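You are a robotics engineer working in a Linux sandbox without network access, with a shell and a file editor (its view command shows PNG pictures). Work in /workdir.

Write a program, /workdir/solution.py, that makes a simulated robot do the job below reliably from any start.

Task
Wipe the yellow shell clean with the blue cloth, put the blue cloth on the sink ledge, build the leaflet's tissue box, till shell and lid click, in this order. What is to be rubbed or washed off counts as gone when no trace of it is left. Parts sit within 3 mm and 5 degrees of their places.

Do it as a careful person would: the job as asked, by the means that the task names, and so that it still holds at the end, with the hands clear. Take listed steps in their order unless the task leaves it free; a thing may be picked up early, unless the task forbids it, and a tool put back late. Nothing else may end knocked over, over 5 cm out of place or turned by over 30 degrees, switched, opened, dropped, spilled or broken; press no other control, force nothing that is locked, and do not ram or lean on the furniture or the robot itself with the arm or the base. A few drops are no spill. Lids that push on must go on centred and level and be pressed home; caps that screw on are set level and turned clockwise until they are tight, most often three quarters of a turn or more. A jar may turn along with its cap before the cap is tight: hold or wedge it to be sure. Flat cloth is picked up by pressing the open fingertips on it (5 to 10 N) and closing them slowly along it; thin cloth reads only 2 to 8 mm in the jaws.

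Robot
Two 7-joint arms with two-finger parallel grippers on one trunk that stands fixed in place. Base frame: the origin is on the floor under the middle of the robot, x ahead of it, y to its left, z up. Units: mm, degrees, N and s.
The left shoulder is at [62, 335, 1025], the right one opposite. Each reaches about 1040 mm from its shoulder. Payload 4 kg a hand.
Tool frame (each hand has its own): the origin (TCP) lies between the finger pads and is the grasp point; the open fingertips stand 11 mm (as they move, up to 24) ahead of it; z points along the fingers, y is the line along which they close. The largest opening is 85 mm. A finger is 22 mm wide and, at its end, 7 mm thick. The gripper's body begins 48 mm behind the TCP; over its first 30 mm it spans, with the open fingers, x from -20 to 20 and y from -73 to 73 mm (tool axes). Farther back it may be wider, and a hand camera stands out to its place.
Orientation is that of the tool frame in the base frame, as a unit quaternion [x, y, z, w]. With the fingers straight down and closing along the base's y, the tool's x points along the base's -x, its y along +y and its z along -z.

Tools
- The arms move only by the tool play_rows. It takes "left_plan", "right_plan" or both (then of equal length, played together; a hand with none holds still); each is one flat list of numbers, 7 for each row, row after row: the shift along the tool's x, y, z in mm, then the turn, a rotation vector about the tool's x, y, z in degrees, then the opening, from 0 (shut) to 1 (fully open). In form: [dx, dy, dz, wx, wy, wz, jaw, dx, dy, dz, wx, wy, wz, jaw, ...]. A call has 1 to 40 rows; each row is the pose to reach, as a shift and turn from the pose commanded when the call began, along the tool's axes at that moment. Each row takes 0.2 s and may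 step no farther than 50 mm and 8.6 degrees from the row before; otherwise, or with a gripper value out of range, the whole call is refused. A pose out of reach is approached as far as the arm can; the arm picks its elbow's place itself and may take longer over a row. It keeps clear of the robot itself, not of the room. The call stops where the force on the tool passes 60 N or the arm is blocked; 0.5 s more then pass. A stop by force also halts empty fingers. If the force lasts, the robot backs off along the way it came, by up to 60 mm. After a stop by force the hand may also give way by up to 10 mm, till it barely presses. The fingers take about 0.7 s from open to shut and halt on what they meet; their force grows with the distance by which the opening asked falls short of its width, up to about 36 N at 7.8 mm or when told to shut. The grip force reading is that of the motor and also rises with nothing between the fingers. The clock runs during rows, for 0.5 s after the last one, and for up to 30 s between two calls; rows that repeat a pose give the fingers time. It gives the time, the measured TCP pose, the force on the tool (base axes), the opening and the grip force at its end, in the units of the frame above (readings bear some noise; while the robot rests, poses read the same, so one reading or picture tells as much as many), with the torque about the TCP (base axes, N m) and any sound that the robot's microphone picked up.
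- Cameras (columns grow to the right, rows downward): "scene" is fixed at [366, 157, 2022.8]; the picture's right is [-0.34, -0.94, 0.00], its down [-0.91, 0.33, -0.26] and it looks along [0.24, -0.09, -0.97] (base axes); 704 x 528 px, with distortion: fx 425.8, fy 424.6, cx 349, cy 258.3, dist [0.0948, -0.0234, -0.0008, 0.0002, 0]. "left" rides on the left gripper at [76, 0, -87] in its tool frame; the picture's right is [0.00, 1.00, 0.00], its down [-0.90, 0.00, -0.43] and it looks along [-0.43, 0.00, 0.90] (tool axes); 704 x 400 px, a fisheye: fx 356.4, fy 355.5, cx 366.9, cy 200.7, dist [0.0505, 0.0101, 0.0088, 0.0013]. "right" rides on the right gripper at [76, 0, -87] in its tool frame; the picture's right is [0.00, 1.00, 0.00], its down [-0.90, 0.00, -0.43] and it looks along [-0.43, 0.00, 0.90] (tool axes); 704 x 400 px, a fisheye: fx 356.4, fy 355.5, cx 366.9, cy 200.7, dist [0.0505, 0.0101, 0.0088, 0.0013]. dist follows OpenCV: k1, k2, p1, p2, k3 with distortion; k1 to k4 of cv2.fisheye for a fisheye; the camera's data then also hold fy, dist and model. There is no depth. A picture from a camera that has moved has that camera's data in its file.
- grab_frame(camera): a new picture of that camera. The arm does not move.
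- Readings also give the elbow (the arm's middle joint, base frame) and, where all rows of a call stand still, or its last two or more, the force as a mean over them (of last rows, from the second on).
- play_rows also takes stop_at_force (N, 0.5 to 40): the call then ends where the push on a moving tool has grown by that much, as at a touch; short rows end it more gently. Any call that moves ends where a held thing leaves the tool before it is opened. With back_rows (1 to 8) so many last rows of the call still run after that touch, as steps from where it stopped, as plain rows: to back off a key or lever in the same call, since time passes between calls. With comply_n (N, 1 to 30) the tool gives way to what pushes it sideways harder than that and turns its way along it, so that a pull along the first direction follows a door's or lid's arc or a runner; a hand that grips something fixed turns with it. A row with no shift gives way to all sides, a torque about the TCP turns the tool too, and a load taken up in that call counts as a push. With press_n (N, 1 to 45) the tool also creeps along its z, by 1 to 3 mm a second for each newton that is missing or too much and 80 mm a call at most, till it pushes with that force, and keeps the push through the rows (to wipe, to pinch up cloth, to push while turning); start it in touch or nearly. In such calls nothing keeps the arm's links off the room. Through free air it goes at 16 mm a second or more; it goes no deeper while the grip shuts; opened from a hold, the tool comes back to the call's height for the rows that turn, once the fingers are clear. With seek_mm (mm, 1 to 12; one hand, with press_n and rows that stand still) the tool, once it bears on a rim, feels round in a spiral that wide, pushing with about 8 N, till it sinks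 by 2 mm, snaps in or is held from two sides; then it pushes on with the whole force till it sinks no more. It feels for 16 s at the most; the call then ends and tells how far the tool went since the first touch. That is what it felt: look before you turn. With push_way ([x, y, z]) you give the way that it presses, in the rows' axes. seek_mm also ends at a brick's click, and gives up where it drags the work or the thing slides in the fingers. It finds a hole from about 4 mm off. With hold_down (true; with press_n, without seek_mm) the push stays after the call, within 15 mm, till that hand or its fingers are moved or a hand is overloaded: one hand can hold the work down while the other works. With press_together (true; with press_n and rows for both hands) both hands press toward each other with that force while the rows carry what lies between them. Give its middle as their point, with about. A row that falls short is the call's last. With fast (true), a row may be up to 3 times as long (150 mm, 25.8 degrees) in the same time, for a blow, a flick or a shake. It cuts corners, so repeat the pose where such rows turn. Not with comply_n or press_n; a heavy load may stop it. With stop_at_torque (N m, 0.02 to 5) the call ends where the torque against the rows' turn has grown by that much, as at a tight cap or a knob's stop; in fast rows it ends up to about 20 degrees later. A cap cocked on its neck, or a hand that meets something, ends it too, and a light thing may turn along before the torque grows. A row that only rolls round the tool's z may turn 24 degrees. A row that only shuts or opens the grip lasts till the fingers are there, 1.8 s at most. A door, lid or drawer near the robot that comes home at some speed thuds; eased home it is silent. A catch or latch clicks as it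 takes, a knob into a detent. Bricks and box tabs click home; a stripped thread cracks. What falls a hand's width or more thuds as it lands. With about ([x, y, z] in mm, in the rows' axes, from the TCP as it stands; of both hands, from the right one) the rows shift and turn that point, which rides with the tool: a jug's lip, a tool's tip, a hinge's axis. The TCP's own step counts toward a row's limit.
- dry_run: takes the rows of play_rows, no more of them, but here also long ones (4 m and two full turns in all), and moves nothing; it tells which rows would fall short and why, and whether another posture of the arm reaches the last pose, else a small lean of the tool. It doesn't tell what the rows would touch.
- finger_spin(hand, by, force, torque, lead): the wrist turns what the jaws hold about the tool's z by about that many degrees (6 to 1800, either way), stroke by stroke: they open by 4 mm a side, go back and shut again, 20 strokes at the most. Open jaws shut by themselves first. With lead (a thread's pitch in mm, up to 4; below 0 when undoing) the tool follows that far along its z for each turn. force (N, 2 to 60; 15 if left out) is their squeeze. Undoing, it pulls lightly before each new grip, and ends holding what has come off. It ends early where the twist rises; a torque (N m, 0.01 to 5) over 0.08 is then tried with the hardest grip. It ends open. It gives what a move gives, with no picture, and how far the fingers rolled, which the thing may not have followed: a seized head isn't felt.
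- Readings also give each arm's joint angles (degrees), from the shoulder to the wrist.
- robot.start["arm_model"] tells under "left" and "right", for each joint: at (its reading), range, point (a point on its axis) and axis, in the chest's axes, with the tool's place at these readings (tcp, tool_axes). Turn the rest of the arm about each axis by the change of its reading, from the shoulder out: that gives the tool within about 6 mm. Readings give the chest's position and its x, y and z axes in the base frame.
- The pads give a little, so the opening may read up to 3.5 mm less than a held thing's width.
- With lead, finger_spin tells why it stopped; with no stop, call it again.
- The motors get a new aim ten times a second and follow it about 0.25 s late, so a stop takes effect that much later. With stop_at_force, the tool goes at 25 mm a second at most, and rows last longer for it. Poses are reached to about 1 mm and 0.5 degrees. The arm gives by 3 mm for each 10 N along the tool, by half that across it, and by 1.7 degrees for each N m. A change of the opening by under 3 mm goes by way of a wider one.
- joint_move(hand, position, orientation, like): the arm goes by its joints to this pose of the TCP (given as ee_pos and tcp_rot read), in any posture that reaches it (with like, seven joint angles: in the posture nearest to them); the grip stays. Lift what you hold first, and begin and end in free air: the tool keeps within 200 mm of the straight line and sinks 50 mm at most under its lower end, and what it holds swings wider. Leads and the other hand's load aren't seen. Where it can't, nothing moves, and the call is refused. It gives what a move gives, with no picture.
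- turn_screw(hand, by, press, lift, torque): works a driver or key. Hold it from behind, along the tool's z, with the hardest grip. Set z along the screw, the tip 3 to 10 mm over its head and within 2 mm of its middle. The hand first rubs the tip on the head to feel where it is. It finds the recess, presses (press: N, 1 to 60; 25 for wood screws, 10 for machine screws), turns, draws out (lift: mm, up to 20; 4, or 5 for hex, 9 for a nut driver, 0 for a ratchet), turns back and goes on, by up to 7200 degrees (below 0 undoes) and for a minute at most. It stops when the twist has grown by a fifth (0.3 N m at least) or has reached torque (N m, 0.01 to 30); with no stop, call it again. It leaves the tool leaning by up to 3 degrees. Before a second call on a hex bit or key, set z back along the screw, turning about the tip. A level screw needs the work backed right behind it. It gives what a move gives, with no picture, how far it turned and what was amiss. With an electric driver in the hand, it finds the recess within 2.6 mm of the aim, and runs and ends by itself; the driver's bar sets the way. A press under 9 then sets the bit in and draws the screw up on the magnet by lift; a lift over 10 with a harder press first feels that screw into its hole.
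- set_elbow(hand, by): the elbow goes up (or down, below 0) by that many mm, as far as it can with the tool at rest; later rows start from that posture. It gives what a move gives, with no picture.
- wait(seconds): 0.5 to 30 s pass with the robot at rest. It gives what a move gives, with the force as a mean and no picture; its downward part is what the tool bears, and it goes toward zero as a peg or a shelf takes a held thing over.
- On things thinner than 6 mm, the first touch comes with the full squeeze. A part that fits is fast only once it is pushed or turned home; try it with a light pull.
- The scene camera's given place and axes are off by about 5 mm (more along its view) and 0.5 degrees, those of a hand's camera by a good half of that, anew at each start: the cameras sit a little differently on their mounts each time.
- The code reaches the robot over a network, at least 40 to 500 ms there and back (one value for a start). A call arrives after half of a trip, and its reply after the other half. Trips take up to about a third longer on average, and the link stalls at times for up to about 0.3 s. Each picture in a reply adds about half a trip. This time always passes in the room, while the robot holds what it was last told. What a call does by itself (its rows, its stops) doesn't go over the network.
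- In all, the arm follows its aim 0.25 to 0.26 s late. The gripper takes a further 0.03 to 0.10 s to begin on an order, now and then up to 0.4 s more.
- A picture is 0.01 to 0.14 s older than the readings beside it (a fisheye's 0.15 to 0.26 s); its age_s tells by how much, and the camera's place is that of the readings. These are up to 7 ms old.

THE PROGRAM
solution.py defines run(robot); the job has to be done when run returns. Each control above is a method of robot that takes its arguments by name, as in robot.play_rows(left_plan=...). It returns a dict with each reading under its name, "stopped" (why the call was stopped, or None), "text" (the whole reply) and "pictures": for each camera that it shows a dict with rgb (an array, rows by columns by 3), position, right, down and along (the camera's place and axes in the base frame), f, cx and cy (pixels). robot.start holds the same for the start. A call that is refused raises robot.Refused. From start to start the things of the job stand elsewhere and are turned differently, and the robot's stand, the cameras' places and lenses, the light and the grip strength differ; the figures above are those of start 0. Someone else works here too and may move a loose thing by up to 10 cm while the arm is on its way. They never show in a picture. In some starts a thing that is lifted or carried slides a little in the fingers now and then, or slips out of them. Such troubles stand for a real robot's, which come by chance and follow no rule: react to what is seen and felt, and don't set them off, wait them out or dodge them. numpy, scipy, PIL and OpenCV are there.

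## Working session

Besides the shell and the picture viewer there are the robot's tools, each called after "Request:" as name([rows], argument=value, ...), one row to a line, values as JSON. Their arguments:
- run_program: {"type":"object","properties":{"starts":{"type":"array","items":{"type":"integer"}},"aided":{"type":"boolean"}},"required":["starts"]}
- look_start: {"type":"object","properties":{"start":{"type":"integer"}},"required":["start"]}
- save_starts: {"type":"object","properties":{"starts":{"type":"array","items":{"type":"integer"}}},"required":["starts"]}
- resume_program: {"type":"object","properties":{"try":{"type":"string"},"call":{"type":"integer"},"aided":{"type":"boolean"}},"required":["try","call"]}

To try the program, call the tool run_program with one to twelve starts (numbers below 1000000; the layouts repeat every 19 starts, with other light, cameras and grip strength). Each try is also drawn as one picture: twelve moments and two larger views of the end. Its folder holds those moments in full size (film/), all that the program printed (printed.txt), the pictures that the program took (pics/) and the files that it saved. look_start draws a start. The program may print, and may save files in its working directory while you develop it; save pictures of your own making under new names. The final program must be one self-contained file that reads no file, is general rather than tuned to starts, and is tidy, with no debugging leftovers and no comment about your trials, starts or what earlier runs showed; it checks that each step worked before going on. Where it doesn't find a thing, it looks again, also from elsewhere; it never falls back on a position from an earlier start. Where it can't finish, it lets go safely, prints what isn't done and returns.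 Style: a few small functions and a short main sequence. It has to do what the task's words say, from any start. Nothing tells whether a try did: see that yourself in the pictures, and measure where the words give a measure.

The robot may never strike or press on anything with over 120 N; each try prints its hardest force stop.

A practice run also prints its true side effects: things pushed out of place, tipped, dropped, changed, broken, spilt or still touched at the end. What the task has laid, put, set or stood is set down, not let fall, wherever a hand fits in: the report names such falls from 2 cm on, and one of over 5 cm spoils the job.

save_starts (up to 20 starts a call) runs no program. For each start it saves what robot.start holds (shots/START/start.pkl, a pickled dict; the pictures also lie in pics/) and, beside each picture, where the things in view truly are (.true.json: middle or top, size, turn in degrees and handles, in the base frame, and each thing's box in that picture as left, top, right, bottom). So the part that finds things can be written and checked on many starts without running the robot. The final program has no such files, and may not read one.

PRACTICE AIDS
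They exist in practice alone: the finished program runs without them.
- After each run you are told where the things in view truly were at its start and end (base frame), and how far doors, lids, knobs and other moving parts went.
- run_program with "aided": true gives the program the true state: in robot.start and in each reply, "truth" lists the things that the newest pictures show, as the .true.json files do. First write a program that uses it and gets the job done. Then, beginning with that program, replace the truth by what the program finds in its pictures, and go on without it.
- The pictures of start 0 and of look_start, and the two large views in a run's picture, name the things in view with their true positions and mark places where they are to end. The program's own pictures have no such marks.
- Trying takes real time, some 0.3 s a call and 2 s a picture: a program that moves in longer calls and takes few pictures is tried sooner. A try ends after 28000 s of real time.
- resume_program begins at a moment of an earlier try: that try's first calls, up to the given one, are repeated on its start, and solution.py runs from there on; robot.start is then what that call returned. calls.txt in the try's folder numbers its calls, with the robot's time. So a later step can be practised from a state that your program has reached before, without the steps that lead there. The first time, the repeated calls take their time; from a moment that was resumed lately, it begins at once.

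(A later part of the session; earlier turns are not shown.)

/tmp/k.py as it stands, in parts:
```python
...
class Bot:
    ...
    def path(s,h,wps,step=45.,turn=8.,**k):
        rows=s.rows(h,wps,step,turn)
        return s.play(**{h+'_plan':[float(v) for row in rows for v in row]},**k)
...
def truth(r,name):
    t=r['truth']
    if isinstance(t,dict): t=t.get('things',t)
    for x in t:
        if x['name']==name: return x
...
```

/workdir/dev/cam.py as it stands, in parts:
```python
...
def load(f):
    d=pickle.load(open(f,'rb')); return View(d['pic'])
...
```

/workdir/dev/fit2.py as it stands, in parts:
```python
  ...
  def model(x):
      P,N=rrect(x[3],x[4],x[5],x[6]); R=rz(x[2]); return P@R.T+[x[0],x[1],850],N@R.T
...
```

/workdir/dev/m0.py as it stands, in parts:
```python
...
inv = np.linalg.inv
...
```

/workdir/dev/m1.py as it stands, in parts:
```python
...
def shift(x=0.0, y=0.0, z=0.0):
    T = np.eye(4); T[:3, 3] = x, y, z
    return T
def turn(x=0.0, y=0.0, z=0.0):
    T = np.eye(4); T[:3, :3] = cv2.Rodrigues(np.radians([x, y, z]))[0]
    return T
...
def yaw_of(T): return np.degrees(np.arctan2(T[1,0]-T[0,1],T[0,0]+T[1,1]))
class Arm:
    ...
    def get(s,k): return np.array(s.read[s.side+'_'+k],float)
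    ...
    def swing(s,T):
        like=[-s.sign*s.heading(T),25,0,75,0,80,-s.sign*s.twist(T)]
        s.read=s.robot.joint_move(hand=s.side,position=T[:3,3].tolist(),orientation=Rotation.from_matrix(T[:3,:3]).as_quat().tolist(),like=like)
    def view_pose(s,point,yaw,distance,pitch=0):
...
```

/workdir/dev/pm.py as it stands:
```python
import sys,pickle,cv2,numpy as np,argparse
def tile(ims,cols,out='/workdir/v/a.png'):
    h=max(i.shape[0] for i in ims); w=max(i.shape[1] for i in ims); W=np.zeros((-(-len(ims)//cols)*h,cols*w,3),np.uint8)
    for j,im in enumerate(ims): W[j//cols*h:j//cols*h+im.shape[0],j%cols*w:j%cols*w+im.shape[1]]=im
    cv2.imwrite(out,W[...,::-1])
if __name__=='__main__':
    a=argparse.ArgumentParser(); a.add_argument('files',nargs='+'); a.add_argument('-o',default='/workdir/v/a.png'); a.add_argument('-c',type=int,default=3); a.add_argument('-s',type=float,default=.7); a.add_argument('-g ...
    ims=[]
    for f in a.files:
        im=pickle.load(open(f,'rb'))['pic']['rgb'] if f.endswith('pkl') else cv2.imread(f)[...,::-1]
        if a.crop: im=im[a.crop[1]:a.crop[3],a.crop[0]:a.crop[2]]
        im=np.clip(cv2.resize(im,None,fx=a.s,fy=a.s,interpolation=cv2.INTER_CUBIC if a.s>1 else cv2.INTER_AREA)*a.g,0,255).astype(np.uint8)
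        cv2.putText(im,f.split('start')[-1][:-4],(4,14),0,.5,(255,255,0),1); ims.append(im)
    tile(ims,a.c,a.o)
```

```bash
cd /workdir/dev; cat > vis.py <<'EOF'
import cv2
import numpy as np
from numpy.linalg import inv, norm
from scipy.ndimage import map_coordinates
from scipy.optimize import least_squares
from m1 import *

def apply(T, points):
    return points @ np.swapaxes(T[..., :3, :3], -1, -2) + T[..., None, :3, 3]
def nudge(p):
    return shift(*p[:3]) @ turn(*p[3:])
def tip(opening):
    return np.interp(opening, [17, 35, 51, 68, 85], [24.3, 23.1, 20.6, 16.8, 11])

INSIDE, OUTSIDE, ABOVE = -1, 1, 0
def outline(corners, seen_from=ABOVE, closed=True, spacing=4.0):
    """Points along a polyline: rows of place, direction, and the side from which it shows."""
    corners = np.array(corners, float)
    if closed: corners = np.vstack([corners, corners[0]])
    along = np.r_[0, np.cumsum(norm(np.diff(corners, axis=0), axis=1))]
    where = lambda s: np.stack([np.interp(s, along, c) for c in corners.T], 1)
    n = int(along[-1] / spacing)
    s = (np.arange(n) + 0.5) * along[-1] / n
    direction = where(s + 0.3) - where(s - 0.3)
    direction /= norm(direction, axis=1, keepdims=True)
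    return np.stack([where(s), direction, seen_from * np.cross(direction, [0, 0, 1])], 1)
def oblong(length, width, radius, z, seen_from=ABOVE, x=0):
    a = np.radians(np.arange(0, 360, 90)[:, None] + np.linspace(0, 90, 9))
    xs = np.array([[1], [-1], [-1], [1]]) * (length / 2 - radius) + radius * np.cos(a)
    ys = np.array([[1], [1], [-1], [-1]]) * (width / 2 - radius) + radius * np.sin(a)
    return outline(np.c_[x + xs.ravel(), ys.ravel(), np.full(36, z)], seen_from)
def oval(length, width, z):
    a = np.radians(np.arange(0, 360, 6))
    return outline(np.c_[length / 2 * np.cos(a), width / 2 * np.sin(a), np.full(60, z)])

class Part:
    def __init__(self, name, size, colour, patch, *edges):
        self.name, self.size, self.colour = name, np.array(size, float), np.array(colour)
        self.patch = patch[::max(len(patch) // 12, 1), 0]
        self.edges = np.concatenate(edges)

BASE = Part('base', (209, 81, 18), (-0.8, -0.4), oblong(185, 55, 5, 12),
            oblong(208.5, 80.6, 12.8, 17.5, INSIDE), oblong(208.5, 80.6, 12.8, 0.5, OUTSIDE))
PACK = Part('pack', (136, 57, 52), (-0.22, 0.04), oblong(115, 40, 5, 52),
            oblong(135, 56, 4, 50.5, INSIDE), oblong(133, 54.5, 3, 51, OUTSIDE), oval(87, 22, 52))
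FRAME = Part('frame', (132, 56, 17), (0.03, -0.04), oblong(122, 42, 1, 3),
             oblong(132, 56, 0.1, 3, INSIDE), oblong(132, 56, 0.1, 0, OUTSIDE),
             outline([(-45, 14, 2), (45, 14, 2)], closed=False), outline([(-45, -14, 2), (45, -14, 2)], closed=False))
SHELL = Part('shell', (200, 72, 78), (0.15, -0.5), oblong(197.4, 69.4, 6, 78),
             oblong(200, 72, 8, 78), oblong(194.8, 66.8, 5.4, 78), oblong(200, 72, 8, 0, OUTSIDE))
DIVIDER = Part('divider', (3, 65, 70), (-0.35, -0.45), outline([(0, -22, 30), (0, 22, 30), (0, 12, 62), (0, -12, 62)]),
               outline([(0, y, z) for y, z in ((32.5, 20), (32.5, 51), (19.5, 51), (19.5, 70), (-19.5, 70), (-19.5, 51), (-32.5, 51), (-32.5, 20))], closed=False))
POT = Part('pot', (34, 34, 94), (0.8, -0.2), oblong(24, 24, 12, 94),
           oblong(33, 33, 16.5, 93, INSIDE), oblong(34, 34, 17, 76, OUTSIDE), oblong(32, 32, 16, 0, OUTSIDE))
LID = Part('lid', (150, 72, 14), (0.05, -0.13), oblong(120, 48, 5, 14),
           oblong(150, 72, 6, 12, INSIDE), oblong(150, 72, 6, 7, OUTSIDE), oblong(84, 23, 11.5, 13))

def chroma(rgb):
    log = np.log(rgb.astype(np.float32) + 8)
    return log[..., ::2] - log[..., 1:2]

class View:
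    def __init__(self, picture, tool, opening, mount, white):
        self.rgb = cv2.GaussianBlur(picture['rgb'].astype(np.float32), (0, 0), 0.7)
        self.given = shift(*picture['position'])
        u, _, v = np.linalg.svd(np.array([picture[k] for k in ('right', 'down', 'along')]).T)
        self.given[:3, :3] = u @ v
        self.camera = self.given @ nudge(mount)
        self.focus = picture['f'] + 0j, picture['fy'] * 1j, picture['cx'] + picture['cy'] * 1j
        self.lens = np.r_[picture['dist'][::-1], 1].tolist()
        self.colour = chroma(self.rgb) - white
        self.tones = np.dstack([self.colour, 0.6 * np.log(self.rgb.mean(2) + 30)])
        self.clear = np.zeros(self.rgb.shape[:2], np.uint8)
        self.clear[3:-3, 3:-3] = 1
        for side in (-1, 1):
            finger = [(x, side * y, z) for x in (-12, 12) for y, z in ((opening / 2 - 1, tip(opening) + 1), (opening / 2 + 9, tip(opening) + 1), (opening / 2 - 1, -45), (opening / 4 + 55, -45))]
            hull = self.project(apply(tool, np.array(finger)))
            cv2.fillConvexPoly(self.clear, cv2.convexHull(np.int32(np.c_[hull.real, hull.imag])), 0)

    def project(self, points):
        x, y, z = np.moveaxis(apply(inv(self.camera), points).astype(np.float32), -1, 0)
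        r = np.hypot(x, y) + 1e-6
        angle = np.minimum(np.arctan2(r, z), 1.5)
        scale = angle / r * np.polyval(self.lens, angle ** 2)
        return scale * x * self.focus[0] + scale * y * self.focus[1] + self.focus[2]

    def at(self, image, pixels):
        rows = np.clip(pixels.imag + 0.5, 0, image.shape[0] - 1).astype(int)
        return image[rows, np.clip(pixels.real + 0.5, 0, image.shape[1] - 1).astype(int)]

    def trace(self, edges, T):
        points = apply(T, edges[:, 0])
        pixels = self.project(points)
        way = self.project(apply(T, edges[:, 0] + edges[:, 1])) - pixels
        eye = apply(inv(T), self.camera[None, :3, 3])
        shown = (((eye - edges[:, 0]) * edges[:, 2]).sum(-1) >= 0) & (self.at(self.clear, pixels) > 0)
        return pixels, 1j * way / (abs(way) + 1e-9), shown

    def likeness(self, part):
        spread = 0.05 + 0.4 * norm(part.colour)
        return np.exp(-((self.colour - part.colour) ** 2).sum(-1) / spread ** 2)

    def grain(self, blur):
        slope = cv2.Sobel(self.tones, -1, 1, 0, scale=1/8) + 1j * cv2.Sobel(self.tones, -1, 0, 1, scale=1/8)
        square = (slope ** 2).sum(-1)
        square = square / (abs(square) + 0.02 ** 2)
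        soft = cv2.GaussianBlur(np.dstack([square.real, square.imag, abs(square)]), (0, 0), blur)
        return (soft[..., 0] + 1j * soft[..., 1]) / (soft[..., 2] + 0.5 / blur)

    def match(self, edges, T, reach):
        pixels, normal, shown = self.trace(edges, T)
        steps = np.arange(-2 * reach - 1.5, 2 * reach + 1.6, 0.25)
        line = pixels[:, None] + normal[:, None] * steps
        profile = sum(cv2.remap(self.tones, np.float32(p.real), np.float32(p.imag), cv2.INTER_CUBIC)
                      for p in (line - 1j * normal[:, None], line, line + 1j * normal[:, None])) / 3
        slope = norm(profile[:, 6:] - profile[:, :-6], axis=2) / 1.5
        steps = steps[3:-3]
        peak = (slope > np.roll(slope, 1, 1)) & (slope >= np.roll(slope, -1, 1))
        peak[:, [0, -1]] = False
        merit = peak * slope / (slope + 0.04) * np.exp(-0.5 * (steps / reach) ** 2)
        strength = slope[np.arange(len(slope)), merit.argmax(1)] * (merit.max(1) > 0)
        return pixels + normal * steps[merit.argmax(1)], normal, shown * np.clip(strength / 0.015 - 0.5, 0, 1), shown

def rate(part, views, poses, blur):
    edges = part.edges[::max(len(part.edges) // 48, 1)]
    edge, colour, edge_count, colour_count = np.zeros((4, len(poses)))
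    for view in views:
        grain, likeness = view.grain(blur), cv2.dilate(view.likeness(part), np.ones((blur + 1, blur + 1)))
        seen = np.flatnonzero(view.at(view.clear, view.project(poses[:, :3, 3])))
        for i in np.array_split(seen, len(seen) // 2000 + 1):
            pixels, normal, shown = view.trace(edges, poses[i])
            edge[i] += (shown * (view.at(grain, pixels) / (normal ** 2 + 1e-9)).real).sum(1)
            edge_count[i] += shown.sum(1)
            pixels = view.project(apply(poses[i], part.patch))
            colour[i] += (view.at(view.clear * likeness, pixels)).sum(1)
            colour_count[i] += view.at(view.clear, pixels).sum(1)
    return edge / (edge_count + 8) * np.sqrt(colour / (colour_count + 2))

FLAT = np.array([50, 50, 0.01, 0.01, 0.01, 30])
FREE = np.array([50, 50, 5, 3, 3, 30])
def fit(part, views, guess, freedom, reaches=(6, 4, 2.5, 1.5, 1)):
    p = np.zeros(6)
    for reach in reaches:
        found = [view.match(part.edges, guess @ nudge(p), reach) for view in views]
        def errors(p):
            points = apply(guess @ nudge(p), part.edges[:, 0])
            return np.concatenate([((view.project(points) - pixels) * normal.conj()).real * weight
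                                   for view, (pixels, normal, weight, _) in zip(views, found)])
        for _ in range(3):
            e = errors(p); J = np.stack([(errors(p + d) - e) / .05 for d in np.eye(6) * .05], 1)
            w = 1 / (1 + (e / (reach / 2.5)) ** 2)
            p -= np.linalg.solve(J.T * w @ J + np.diag(freedom ** -2.0), J.T * w @ e + p / freedom ** 2)
    weight, shown = np.concatenate([f[2] for f in found]), np.concatenate([f[3] for f in found])
    return guess @ nudge(p), (weight * (abs(errors(p)) < 1.0 * weight)).sum() / (shown.sum() + 5)

def search(part, views, low, high, heights, step=10):
    xs, ys = (np.arange(a, b + 1, step) for a, b in zip(low, high))
    grid = np.stack(np.meshgrid(xs, ys, heights, [0] if part is POT else np.arange(0, 180, 9)), -1).reshape(-1, 4).astype(float)
    def poses(g):
        T = np.tile(np.eye(4), (len(g), 1, 1)); T[:, :3, 3] = g[:, :3]
        T[:, :3, :3] = Rotation.from_euler('z', g[:, 3:], degrees=True).as_matrix(); return T
    rng = np.random.default_rng(0)
    for blur, keep, jitter in ((5, 200, 4), (3, 60, 2), (2, 6, 0)):
        grid = grid[np.argsort(-rate(part, views, poses(grid), blur))[:keep]]
        if jitter: grid = np.repeat(grid, 30, 0) + rng.normal(size=(30 * len(grid), 4)) * [jitter, jitter, 0, jitter * .8]
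    return poses(grid)
EOF
cat > data.py <<'EOF'
import pickle,os
import vis
from vis import *
S=[0,1,3,6,8,9,12,13,15,16]
NAMES={'green box base':BASE,'slim tissue pack':PACK,'steel press frame':FRAME,'yellow shell':SHELL,'green divider':DIVIDER,'toothpick pot':POT,'quilted lid':LID}
def raw(s,n,run='010'): return pickle.load(open(f'/workdir/runs/{run}_start{s}/{n}.pkl','rb'))
MOUNT=pickle.load(open('/workdir/dev/mounts.pkl','rb')) if os.path.exists('/workdir/dev/mounts.pkl') else {}
def view(s,n,run='010',cal=True):
    d=raw(s,n,run); c=d['cam']; r=d['read']
    T=shift(*r[c+'_ee_pos']); T[:3,:3]=Rotation.from_quat(r[c+'_tcp_rot']).as_matrix()
    white=np.median(chroma(raw(s,'sv_'+c,run)['pic']['rgb'][:230]),(0,1))
    v=View(d['pic'],T,r[c+'_grip_width'],MOUNT.get((s,c),np.zeros(6)) if cal else np.zeros(6),white); v.tool=T
    v.truth={NAMES[x['name']]:at(*x['centre'][:2],x['centre'][2]-NAMES[x['name']].size[2]/2 if x['tilt']>1 else x['foot_top_z'][0],x['yaw']) for x in d['truth'] if x['name'] in NAMES}
    return v
def diff(T,G,sym=180):
    D=inv(G)@T; return np.r_[D[:3,3],np.degrees(np.arcsin(D[:2,2])),(yaw_of(D)+sym/2)%sym-sym/2]
def draw(v,part,T,scale=2,crop=True,gain=1.3):
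    im=cv2.resize(np.clip(v.rgb*gain*(.6+.4*v.clear[...,None]),0,255).astype(np.uint8),None,fx=scale,fy=scale,interpolation=cv2.INTER_CUBIC)
    px,n,sh=v.trace(part.edges,T)
    for p in px[sh]: cv2.circle(im,(int(((p.real+.5)*scale-.5)*16),int(((p.imag+.5)*scale-.5)*16)),12,(255,0,255),-1,cv2.LINE_AA,4)
    if crop and sh.any():
        p=px[sh]*scale; im=im[max(int(p.imag.min())-20,0):int(p.imag.max())+20,max(int(p.real.min())-20,0):int(p.real.max())+20]
    return im
EOF
cat > t1.py <<'EOF'
from data import *
for s in S[:5]:
    V=[view(s,'sv_left'),view(s,'sv_right')]; t={**V[0].truth,**V[1].truth}
    for P in (BASE,PACK,FRAME,SHELL,DIVIDER,POT,LID):
        t0=time.time()
        C=search(P,V,(350,-420),(860,620),[872] if P in(LID,FRAME) else [858] if P is DIVIDER else [854] if P is PACK else [850])
        T,q=fit(P,V,C[0],FLAT)
        print(s,P.name.ljust(8),diff(T,t[P]).round(1)[[0,1,5]] if P in t else None,round(q,2),rate(P,V,T[None],2).round(2),round(time.time()-t0,1))
EOF
python3 t1.py
```

```text
0 base     [ 2.9 -0.1  0.1] 0.57 [0.49] 1.6
0 pack     [-2.8  0.5  0.4] 0.65 [0.54] 1.6
0 frame    [ 2.9 -2.6 -0.2] 0.95 [0.44] 1.5
0 shell    [-1.4 -6.3  0.7] 0.6 [0.44] 1.5
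0 divider  [-150.5  228.3  -21.3] 0.58 [0.18] 1.3
0 pot      [-5.1 -0.5 81.2] 0.52 [0.53] 0.4
0 lid      [ 1.9 -2.8  0. ] 0.85 [0.47] 1.5
1 base     [-0.4  0.5 -0.2] 0.67 [0.46] 1.7
1 pack     [-1.4 -3.   0.3] 0.63 [0.56] 1.7
1 frame    [ 3.9  0.6 -0.3] 0.55 [0.43] 1.7
1 shell    [-2.1 -3.  -0.4] 0.82 [0.45] 1.5
1 divider  [411.1 157.6  -1.3] 0.66 [0.23] 1.3
1 pot      [-1.5 -0.9 58.6] 0.74 [0.54] 0.4
1 lid      [4.1 0.1 0. ] 0.7 [0.46] 1.5
3 base     [ 2.  -1.9  0.7] 0.58 [0.51] 1.6
3 pack     [-0.1 -0.9  0.7] 0.47 [0.56] 1.6
3 frame    [ 2.2  0.8 -0.3] 0.8 [0.] 1.6
3 shell    [ 0.7 -0.6  1.9] 0.54 [0.38] 1.5
3 divider  [-117.8  186.6   75.6] 0.59 [0.26] 1.3
3 pot      [ 1.3 -2.2 42.9] 0.62 [0.54] 0.4
3 lid      [379.9 349.9   9.9] 0.5 [0.29] 1.6
6 base     [-0.8 -2.7 -0.5] 0.57 [0.53] 1.7
6 pack     [-0.2  3.7 -0.9] 0.68 [0.5] 1.7
6 frame    [-0.3  1.7 -0.9] 0.73 [0.48] 1.6
6 shell    [-0.  -0.9  0.5] 0.69 [0.42] 1.5
6 divider  [-1.9  0.4 -1.4] 0.7 [0.25] 1.2
6 pot      [ -2.4  -0.8 -86.1] 0.81 [0.49] 0.4
6 lid      [-0.4  1.8 -0.4] 0.61 [0.5] 1.4
8 base     [ 0.  -4.  -0.3] 0.46 [0.52] 1.5
8 pack     [ 0.1  4.8 -0.7] 0.52 [0.41] 1.5
8 frame    [ 0.4  2.9 -0.5] 0.69 [0.33] 1.6
8 shell    [-0.6 -1.7  0.1] 0.81 [0.37] 1.5
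8 divider  [-104.2  260.2   -8. ] 0.35 [0.25] 1.3
8 pot      [  0.7   1.7 -45.8] 0.81 [0.48] 0.4
8 lid      [-5.1  4.1 -0.7] 0.58 [0.34] 1.5
```

```bash
cd /workdir/dev; cat > t2.py <<'EOF'
from data import *
def calib(part,views,guess,extra=False,reaches=(12,8,5,3,2,1.5,1,1)):
    p=np.zeros(12+2*extra); freedom=np.r_[FLAT,5,5,10,1,1,1,[.02,3][:2*extra]]
    f0=views[0].focus
    def setup(p):
        for v in views:
            v.camera=v.given@nudge(p[6:12])
            if extra: v.focus=(f0[0]*(1+p[12]),f0[1]*(1+p[12]),f0[2])
        return (shift(z=p[13]) if extra else np.eye(4))@guess@nudge(p[:6])
    for reach in reaches:
        T=setup(p); found=[v.match(part.edges,T,reach) for v in views]
        def errors(p):
            pts=apply(setup(p),part.edges[:,0])
            return np.concatenate([((v.project(pts)-px)*n.conj()).real*w for v,(px,n,w,_) in zip(views,found)])
        for _ in range(3):
            e=errors(p); h=np.minimum(freedom/10,.05); J=np.stack([(errors(p+d)-e)/d.sum() for d in np.diag(h)],1); w=1/(1+(e/(reach/2.5))**2)
            H=J.T*w@J+np.diag(freedom**-2.); p-=np.linalg.solve(H,J.T*w@e+p/freedom**2)
    e=errors(p).reshape(len(views),-1); ok=np.array([f[2] for f in found])>.5
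    return p,[round(float(np.median(abs(a[o]))),2) if o.any() else None for a,o in zip(e,ok)],np.sqrt(np.diag(inv(H)))*.3
if __name__=='__main__':
  M={}
  for s in S:
    for c in ('left','right'):
        V=[view(s,f'cal_{c}{i}',cal=False) for i in range(5)]; G=V[0].truth[BASE]
        p,r,sd=calib(BASE,V,G); M[s,c]=p[6:]
        p2,r2,_=calib(BASE,V,G,True)
        print(s,c[0],p[[0,1,5]].round(2),p[6:].round(2),r,'| f,z',p2[12:].round(3),p2[8].round(1))
  print(sd.round(2)); pickle.dump(M,open('mounts.pkl','wb'))
EOF
python3 t2.py
```

```text
0 l [ 1.3  -0.96 -0.15] [ 1.45 -2.63 -2.5  -0.21 -0.92 -0.02] [0.29, 0.32, 0.28, 0.4, 0.43] | f,z [-0.005 -2.266] 0.7
0 r [1.54 0.54 0.51] [ 3.22 -1.84 -2.27 -0.36  0.58 -0.41] [0.97, 0.24, 0.27, 0.23, 0.65] | f,z [-0.01  -3.987] 2.9
1 l [ 1.38 -0.85 -0.  ] [-1.83 -0.95 -8.24 -0.35 -0.13 -0.08] [1.07, 0.3, 0.23, 0.27, 0.43] | f,z [-0.019 -4.474] 0.4
1 r [0.37 0.09 0.91] [ 1.57 -7.31  4.79 -0.88  0.01 -1.02] [0.25, 0.28, 0.27, 0.35, 0.34] | f,z [-0.007  2.056] 4.2
3 l [ 1.57 -0.35 -0.99] [ 0.49 -2.49 -1.49 -0.49 -0.28  0.81] [0.26, 0.45, 0.68, 0.44, 0.27] | f,z [-0.016  1.797] 0.9
3 r [ 0.97 -0.85  0.39] [ 3.17 -1.9  -3.18 -0.58 -0.34 -0.12] [0.69, 1.12, 0.78, 0.47, 0.22] | f,z [-0.024  0.211] 2.1
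6 l [-1.33 -0.27  0.08] [-0.01 -1.27  0.21 -0.37 -0.06 -0.3 ] [0.47, 0.26, 0.24, 0.25, 0.44] | f,z [-0.027 -0.589] 6.9
6 r [ 0.31 -0.34  0.44] [ 0.39 -1.51  0.66 -0.22  0.03 -0.32] [0.89, 0.25, 0.39, 0.24, 0.43] | f,z [-0.021 -2.076] 7.3
8 l [-0.53 -0.22 -0.9 ] [ 0.35 -5.75  1.91 -1.8  -0.12  0.13] [0.28, 0.4, 0.36, 0.25, 0.32] | f,z [-0.007  2.905] 0.7
8 r [ 1.2   0.35 -2.08] [-0.11 -3.43  1.42 -0.25  0.35  1.63] [0.54, 0.25, 1.17, 0.59, 0.44] | f,z [-0.018 -1.507] 7.1
9 l [-0.58 -1.57 -1.58] [ 0.98  0.36 -7.37 -0.19  0.16  1.11] [0.42, 0.55, 0.46, 1.11, 0.61] | f,z [-0.022 -2.091] 0.9
9 r [-0.26  1.17  0.89] [  1.12   0.01 -14.2   -0.6    0.05  -1.24] [0.31, 0.75, 0.25, 0.52, 0.78] | f,z [-0.026  0.589] -6.8
12 l [-1.07 -0.07  0.44] [ 0.84 -2.01 -1.23 -0.49  0.32 -0.89] [0.98, 0.27, 0.51, 0.28, 0.92] | f,z [-0.025 -0.354] 5.4
12 r [-0.79  0.68 -1.11] [ 2.86 -4.27 -5.88 -0.89 -0.72  0.93] [0.48, 0.26, 0.52, 0.35, 0.52] | f,z [-0.021 -2.006] 0.4
13 l [ 1.03 -1.24  0.04] [ 0.23 -2.38 -6.38 -0.55  0.31  0.22] [0.29, 0.87, 0.38, 0.26, 0.24] | f,z [-0.006 -2.123] -2.8
13 r [ 1.66  0.17 -0.05] [-3.88 -3.34  1.89 -0.46  0.47  0.51] [0.55, 0.27, 0.64, 0.54, 0.26] | f,z [-0.02  -6.795] 12.9
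15 l [-0.06 -1.3   1.16] [ 4.35 -0.93 -1.92 -0.21 -0.81 -1.2 ] [0.82, 0.51, 0.35, 0.25, 0.32] | f,z [-0.023 -0.818] 4.3
15 r [-0.37  1.3   0.25] [-0.9  -6.   -5.62 -1.98  0.12  0.64] [0.29, 0.22, 0.39, 0.26, 0.25] | f,z [0.    0.715] -6.0
16 l [-1.61 -2.62  1.42] [ 7.51 -3.44 -4.6  -0.87 -0.98 -2.07] [0.46, 0.65, 0.54, 0.57, 0.75] | f,z [ 0.019 -5.43 ] -5.5
16 r [ 0.52 -1.42  0.87] [-0.32 -1.81  3.02 -0.07  0.01 -1.27] [0.25, 0.37, 0.3, 0.69, 0.85] | f,z [-0.007  2.581] 1.8
[0.03 0.02 0.   0.   0.   0.02 0.07 0.07 0.04 0.02 0.02 0.01]
```

```bash
cd /workdir/dev; cat > t3.py <<'EOF'
from t2 import *
from pm import tile
s=9;c='left'
V=[view(s,f'cal_{c}{i}',cal=False) for i in range(5)]; G=V[0].truth[BASE]
p,r,sd=calib(BASE,V,G)
tile([draw(v,BASE,G@nudge(p[:6]),2) for v in V[:4]],2)
EOF
python3 t3.py
```

```text
(no output)
```

View /workdir/v/a.png

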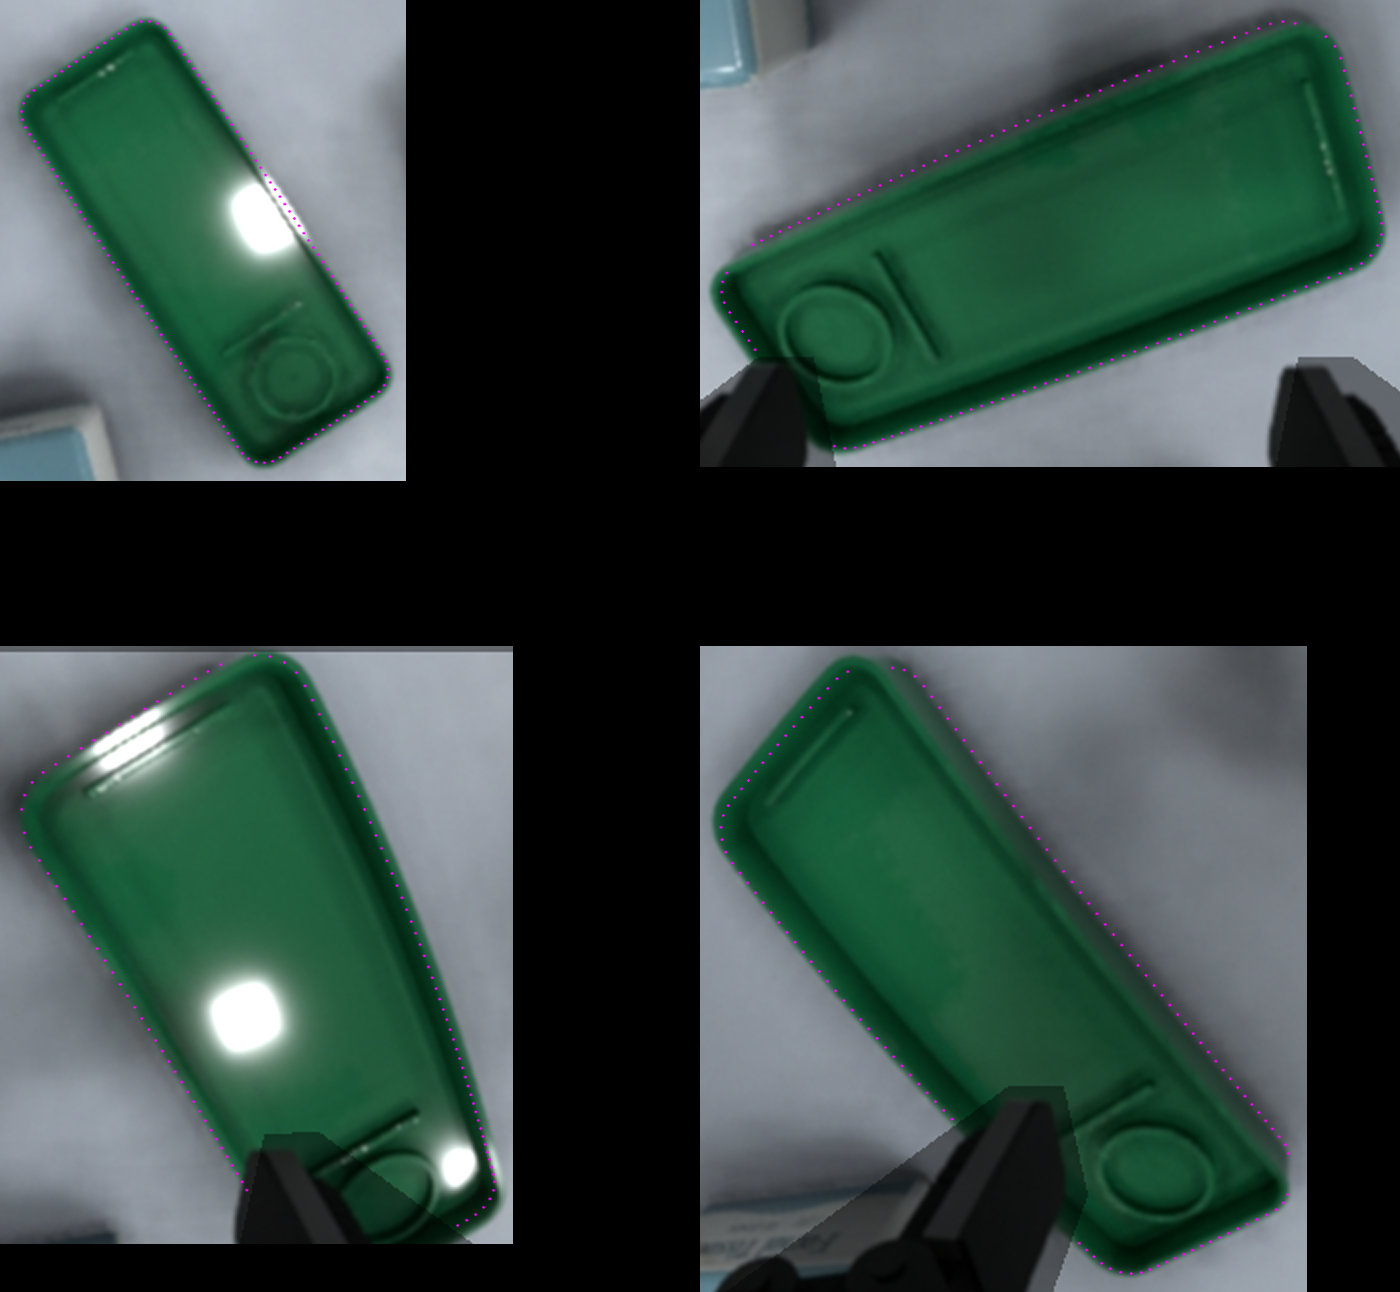

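```bash
cd /workdir/dev; python3 - <<'EOF'
s=open('vis.py').read()
s=s.replace("np.log(rgb.astype(np.float32) + 8)","np.log(rgb.astype(np.float32) + 25)")
a=s.index("    def match(self"); b=s.index("def rate(")
s=s[:a]+'''    def match(self, part, T, reach):
        pixels, normal, shown = self.trace(part.edges, T)
        steps = np.arange(-2 * reach - 2, 2 * reach + 2.1, 0.25)
        line = pixels[:, None] + normal[:, None] * steps
        profile = sum(cv2.remap(self.rgb, np.float32(p.real), np.float32(p.imag), cv2.INTER_CUBIC)
                      for p in (line - 1j * normal[:, None], line, line + 1j * normal[:, None])) / 3
        change = profile[:, 11:-5] - profile[:, 5:-11]
        slope = norm(change - 0.6 * change.mean(2, keepdims=True), axis=2) / self.rgb.mean()
        likeness = part.likeness(chroma(profile) - self.white)
        peak = (slope > np.roll(slope, 1, 1)) & (slope >= np.roll(slope, -1, 1))
        peak[:, [0, -1]] = False
        steps = steps[8:-8]
        merit = peak * slope / (slope + 0.08) * (0.15 + abs(likeness[:, 16:] - likeness[:, :-16])) * np.exp(-0.5 * (steps / reach) ** 2)
        strength = slope[np.arange(len(slope)), merit.argmax(1)] * (merit.max(1) > 0)
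        return pixels + normal * steps[merit.argmax(1)], normal, shown * np.clip(strength / 0.03 - 0.5, 0, 1), shown

'''+s[b:]
a=s.index("    def likeness(self"); b=s.index("    def grain(")
s=s[:a]+s[b:]
s=s.replace("""        self.edges = np.concatenate(edges)
""","""        self.edges = np.concatenate(edges)

    def likeness(self, colour):
        return np.exp(-((colour - self.colour) ** 2).sum(-1) / (0.04 + 0.45 * norm(self.colour)) ** 2)
""")
s=s.replace("view.likeness(part)","part.likeness(view.colour)").replace("view.match(part.edges,","view.match(part,")
s=s.replace("self.colour = chroma(self.rgb) - white","self.white, self.colour = white, chroma(self.rgb) - white")
s=s.replace("oblong(208.5, 80.6, 12.8, 17.5, INSIDE), oblong(208.5, 80.6, 12.8, 0.5, OUTSIDE))","oblong(208.5, 80.6, 12.8, 17.5, INSIDE))")
open('vis.py','w').write(s)
s=open('t2.py').read().replace("v.match(part.edges,","v.match(part,"); open('t2.py','w').write(s)
s=open('col.py').read().replace("+8)","+25)"); open('col.py','w').write(s)
EOF
python3 col.py | tail -8 | cut -c1-150; sed -i 's/(-0.8, -0.4)/(-0.65, -0.33)/' vis.py; python3 t2.py
```

```text
green box base [[-63, -64, -55, -61, -67, -49, -64, -65, -74, -63], [-34, -33, -31, -34, -34, -30, -35, -34, -34, -33]]
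slim tissue pack [[-19, -17, -18, -19, -17, -20, -20, -19, -21, -17], [3, 3, 3, 3, 3, 4, 4, 3, 4, 3]]
quilted lid [[5, 5, 5, 5, 5, 5, 5, 5, 4, 5], [-11, -11, -12, -11, -12, -12, -11, -12, -10, -12]]
steel press frame [[3, 3, 3, 3, 3, 2, 3, 3, 2, 3], [-4, -4, -3, -4, -4, -3, -4, -4, -4, -4]]
toothpick pot [[52, 75, 68, 79, 59, 46, 68, 68, 57, 79], [-9, -20, -14, -22, -12, -9, -17, -15, -11, -22]]
green divider [[-25, -28, -31, -27, -29, -16, -15, -12, -28, -13], [-36, -28, -30, -36, -35, -36, -40, -37, -34, -37]]
pine parts board [[20, 20, 18, 6, 7, 18, 19, 18, 18, 6], [-33, -33, -30, -11, -12, -31, -31, -31, -31, -11]]
blue cloth [[-26, -26, -26, -26, -26, -28, -27, -26, -28, -27], [50, 50, 49, 49, 49, 55, 49, 49, 51, 55]]
0 l [ 1.44 -0.73 -0.08] [-3.99 -1.28  0.51  0.08  0.08 -0.03] [0.25, 0.23, 0.23, 0.23, 0.25] | f,z [-0.004  0.358] 1.1
0 r [1.1  0.62 0.01] [ 3.59 -1.27 -0.34 -0.22  0.48  0.1 ] [0.02, 0.01, 0.26, 0.03, 0.24] | f,z [-0.002  0.583] -0.3
1 l [ 1.44 -0.64 -0.2 ] [-1.49 -0.57 -6.13 -0.19 -0.17  0.18] [0.24, 0.02, 0.22, 0.02, 0.02] | f,z [-0.009  1.27 ] -5.2
1 r [ 0.38  0.25 -0.08] [ 1.34 -3.27  7.61 -0.15  0.09 -0.02] [0.24, 0.23, 0.24, 0.26, 0.24] | f,z [-0.003  0.832] 7.5
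3 l [ 0.51 -1.14 -0.12] [ 1.06 -0.84  2.5  -0.19 -0.28 -0.04] [0.24, 0.02, 0.29, 0.27, 0.05] | f,z [-0.003  0.548] 2.9
3 r [ 0.83 -0.07 -0.09] [ 0.06  0.45 -0.28 -0.07  0.09  0.31] [0.24, 0.04, 0.23, 0.21, 0.21] | f,z [-0.003  1.209] -0.6
6 l [-1.34 -0.26  0.05] [-0.79 -0.62  1.07 -0.19  0.1  -0.23] [0.25, 0.24, 0.23, 0.22, 0.22] | f,z [0.    0.458] 0.6
6 r [ 0.27 -0.38  0.18] [-0.16 -1.93  2.41 -0.26  0.15 -0.05] [0.02, 0.24, 0.24, 0.01, 0.23] | f,z [-0.003  1.896] 1.4
8 l [-0.71 -0.73 -0.37] [ 0.23  2.48  5.72 -0.28 -0.17 -0.41] [0.25, 0.23, 0.24, 0.26, 0.24] | f,z [-0.006  0.544] 6.6
8 r [-0.15  0.39 -0.45] [ 0.44 -3.25  4.84 -0.21  0.29  0.16] [0.22, 0.23, 0.23, 0.23, 0.04] | f,z [-0.001  0.71 ] 4.5
9 l [ 0.61 -0.67 -0.45] [ 2.63  1.15 -2.1  -0.02  0.05 -0.09] [0.25, 0.22, 0.23, 0.22, 0.03] | f,z [-0.005  0.339] -1.0
9 r [ 0.23  0.86 -0.55] [ 0.94  1.69 -8.97 -0.27  0.02 -0.07] [0.23, 0.01, 0.24, 0.23, 0.03] | f,z [-0.002  0.775] -9.2
12 l [ 0.2  -0.25 -0.08] [ 1.65  0.1   0.84 -0.02  0.14 -0.39] [0.24, 0.23, 0.04, 0.22, 0.03] | f,z [-0.004 -0.069] 1.8
12 r [ 0.5   0.65 -0.02] [ 0.89 -2.83 -2.28 -0.48 -0.18 -0.1 ] [0.24, 0.25, 0.02, 0.23, 0.22] | f,z [-0.01   0.944] -0.7
13 l [-0.02 -0.67  0.5 ] [ 0.69 -1.27 -3.82 -0.45  0.3  -0.24] [0.23, 0.02, 0.23, 0.23, 0.01] | f,z [-0.002  0.786] -4.1
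13 r [0.57 0.33 0.27] [-2.83 -1.56  4.2  -0.09  0.17  0.16] [0.23, 0.24, 0.25, 0.26, 0.25] | f,z [-0.004  0.975] 4.3
15 l [1.03 1.01 0.31] [-1.32  0.95  1.4  -0.19  0.48  0.08] [0.24, 0.02, 0.21, 0.24, 0.24] | f,z [-0.009  0.256] 3.2
15 r [-0.5   0.88  0.36] [-0.68  2.5  -1.99 -0.44  0.02  0.44] [0.24, 0.06, 0.22, 0.23, 0.23] | f,z [-0.001 -0.279] -1.5
16 l [-0.28 -1.7  -0.16] [ 1.48  0.85  0.97 -0.46 -0.   -0.02] [0.24, 0.25, 0.24, 0.24, 0.24] | f,z [-0.002 -0.71 ] 2.1
16 r [ 1.05 -1.09 -0.1 ] [-0.89 -2.45  7.68 -0.23  0.05 -0.35] [0.24, 0.24, 0.23, 0.25, 0.21] | f,z [-0.003  1.867] 6.6
[0.02 0.01 0.   0.   0.   0.02 0.06 0.06 0.03 0.02 0.01 0.01]
```

```bash
cd /workdir/dev; python3 - <<'EOF'
s=open('vis.py').read()
a=s.index("        strength = slope[np.arange"); b=s.index("def rate(")
s=s[:a]+'''        best = np.clip(merit.argmax(1), 1, len(steps) - 2)
        before, top, after = (slope[np.arange(len(best)), best + i] for i in (-1, 0, 1))
        offset = steps[best] + 0.125 * np.clip((after - before) / np.maximum(2 * top - before - after, 1e-9), -1, 1)
        return pixels + normal * offset, normal, shown * merit.any(1) * np.clip(top / 0.03 - 0.5, 0, 1), shown

'''+s[b:]
s=s.replace("(-0.65, -0.33)","(-0.62, -0.33)").replace("(-0.22, 0.04)","(-0.19, 0.03)").replace("(0.03, -0.04)","(0.03, -0.04)").replace("(0.15, -0.5)","(0.13, -0.38)").replace("(-0.35, -0.45)","(-0.27, -0.33)").replace("(0.8, -0.2)","(0.65, -0.15)").replace("(0.05, -0.13)","(0.05, -0.115)")
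open('vis.py','w').write(s)
EOF
cat > t4.py <<'EOF'
from data import *
def ba(part,model,d0,views,cams,guess,freedom,reaches=(10,6,4,2.5,1.5,1,1),mounts=None,dfree=None):
    n=len(d0); p=np.zeros(18+n); fr=np.r_[freedom,np.tile([5,5,10,1,1,1] if mounts is None else [.001]*6,2),np.full(n,2.) if dfree is None else dfree]
    def setup(p):
        for v,c in zip(views,cams):
            if mounts is None: v.camera=v.given@nudge(p[6+6*c:12+6*c])
        return guess@nudge(p[:6])
    for reach in reaches:
        T=setup(p); part.edges=model(d0+p[18:]); found=[v.match(part,T,reach) for v in views]; d1=p[18:].copy(); E=part.edges[:,0]
        D=[]
        for k in range(n):
            e=model(d0+d1+np.eye(n)[k]*.002)[:,0]; D.append((e-E)/.002 if len(e)==len(E) else (E-model(d0+d1-np.eye(n)[k]*.002)[:,0])/.002)
        D=np.array(D)
        def errors(p):
            pts=apply(setup(p),E+np.tensordot(p[18:]-d1,D,1))
            return np.concatenate([((v.project(pts)-px)*nn.conj()).real*w for v,(px,nn,w,_) in zip(views,found)])
        for _ in range(3):
            e=errors(p); J=np.stack([(errors(p+d)-e)/.05 for d in np.eye(len(p))*.05],1); w=1/(1+(e/(reach/2.5))**2)
            H=J.T*w@J+np.diag(fr**-2.); p-=np.linalg.solve(H,J.T*w@e+p/fr**2)
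    e=errors(p).reshape(len(views),-1); ok=np.array([f[2] for f in found])>.5
    return p,[round(float(np.median(abs(a[o]))),2) if o.any() else None for a,o in zip(e,ok)]
if __name__=='__main__':
  M={}
  for s in S:
    V=[view(s,f'cal_{c}{i}',cal=False) for c in ('left','right') for i in range(5)]; cams=[0]*5+[1]*5; G=V[0].truth[BASE]
    for n in ('base_close','base_low'): V.append(view(s,n,cal=False)); cams.append(int(raw(s,n)['cam']=='right'))
    d0=np.array([208.5,80.6,12.8,17.5])
    p,r=ba(BASE,lambda d:oblong(*d,INSIDE),d0,V,cams,G,FLAT); M[s,'left']=p[6:12]; M[s,'right']=p[12:18]
    print(s,p[[0,1,5]].round(2),p[6:12].round(2),p[12:18].round(2),(d0+p[18:]).round(2),np.round(np.array(r)*100).astype(int))
  pickle.dump(M,open('mounts.pkl','wb'))
EOF
python3 t4.py
```

```text
0 [0.74 0.   0.01] [-3.36 -3.2   2.82 -0.11  0.05 -0.09] [ 3.75 -3.46  1.86 -0.44  0.43  0.12] [209.22  80.86  12.59  14.59] [21 44 20 13 45 13 29 15 13 25 23 28]
1 [ 0.47  0.24 -0.09] [ 0.01 -2.15 -5.75 -0.44 -0.6   0.11] [ 1.18 -3.53  8.09 -0.16  0.13 -0.01] [208.61  80.73  12.85  16.87] [16 72 20 38 27 24 16 16 18 20 24 21]
3 [ 0.78 -0.2  -0.19] [ 1.14  1.85  1.08  0.19 -0.42  0.15] [ 0.48  1.78 -1.4   0.1   0.01  0.38] [208.28  80.63  12.59  18.89] [ 14 132  36  16  58  16  24   8  12  18  28  15]
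6 [-1.01 -0.27  0.27] [-1.4  -0.18  0.87 -0.15  0.25 -0.39] [-1.23 -1.15  1.78 -0.08  0.43 -0.09] [208.13  80.67  12.37  17.89] [19 19 25 27 20 20 21 24 25 13 35 23]
8 [-0.82 -0.71 -0.42] [ 0.32  2.84  5.23 -0.22 -0.19 -0.39] [ 1.57 -2.44  4.6  -0.13  0.31  0.2 ] [208.58  80.81  12.87  17.77] [19 17 19 20 17 12 68 19 15 54 24 29]
9 [ 0.63 -0.57 -0.45] [ 2.22  0.65 -1.88 -0.1   0.15 -0.09] [-0.66  1.21 -9.01 -0.28  0.05 -0.17] [208.96  80.8   12.77  16.88] [ 22  11  16  17  13  13  39  26  18 112  22  22]
12 [ 0.22 -0.24 -0.11] [ 0.92 -0.12  1.51 -0.06  0.29 -0.33] [ 1.19 -2.14 -1.86 -0.43 -0.37 -0.03] [208.04  80.45  12.63  17.37] [ 13  18  16  20   9  20 142  15  17 105  17  18]
13 [-0.02 -0.61  0.48] [ 0.44 -0.64 -4.38 -0.36  0.35 -0.23] [-3.2  -0.22  3.65  0.07  0.43  0.2 ] [208.43  80.7   12.68  18.01] [17  8 19 12 11 19 31 28 17 55 18 14]
15 [-0.43  0.9   0.46] [-3.31  1.54  1.56  0.12  0.89 -0.14] [-0.91  2.16 -1.09 -0.48  0.08  0.33] [207.94  80.39  12.59  17.08] [16 37 24 40 71 20 16 17 24 17 19 17]
16 [ 0.77 -1.35 -0.13] [ 1.77  0.29  2.2  -0.66 -0.03 -0.01] [-0.92 -3.2   8.3  -0.31  0.08 -0.33] [208.91  80.77  12.62  16.48] [ 28  17  21  26 131  22  18  14  17  42  20  24]
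```

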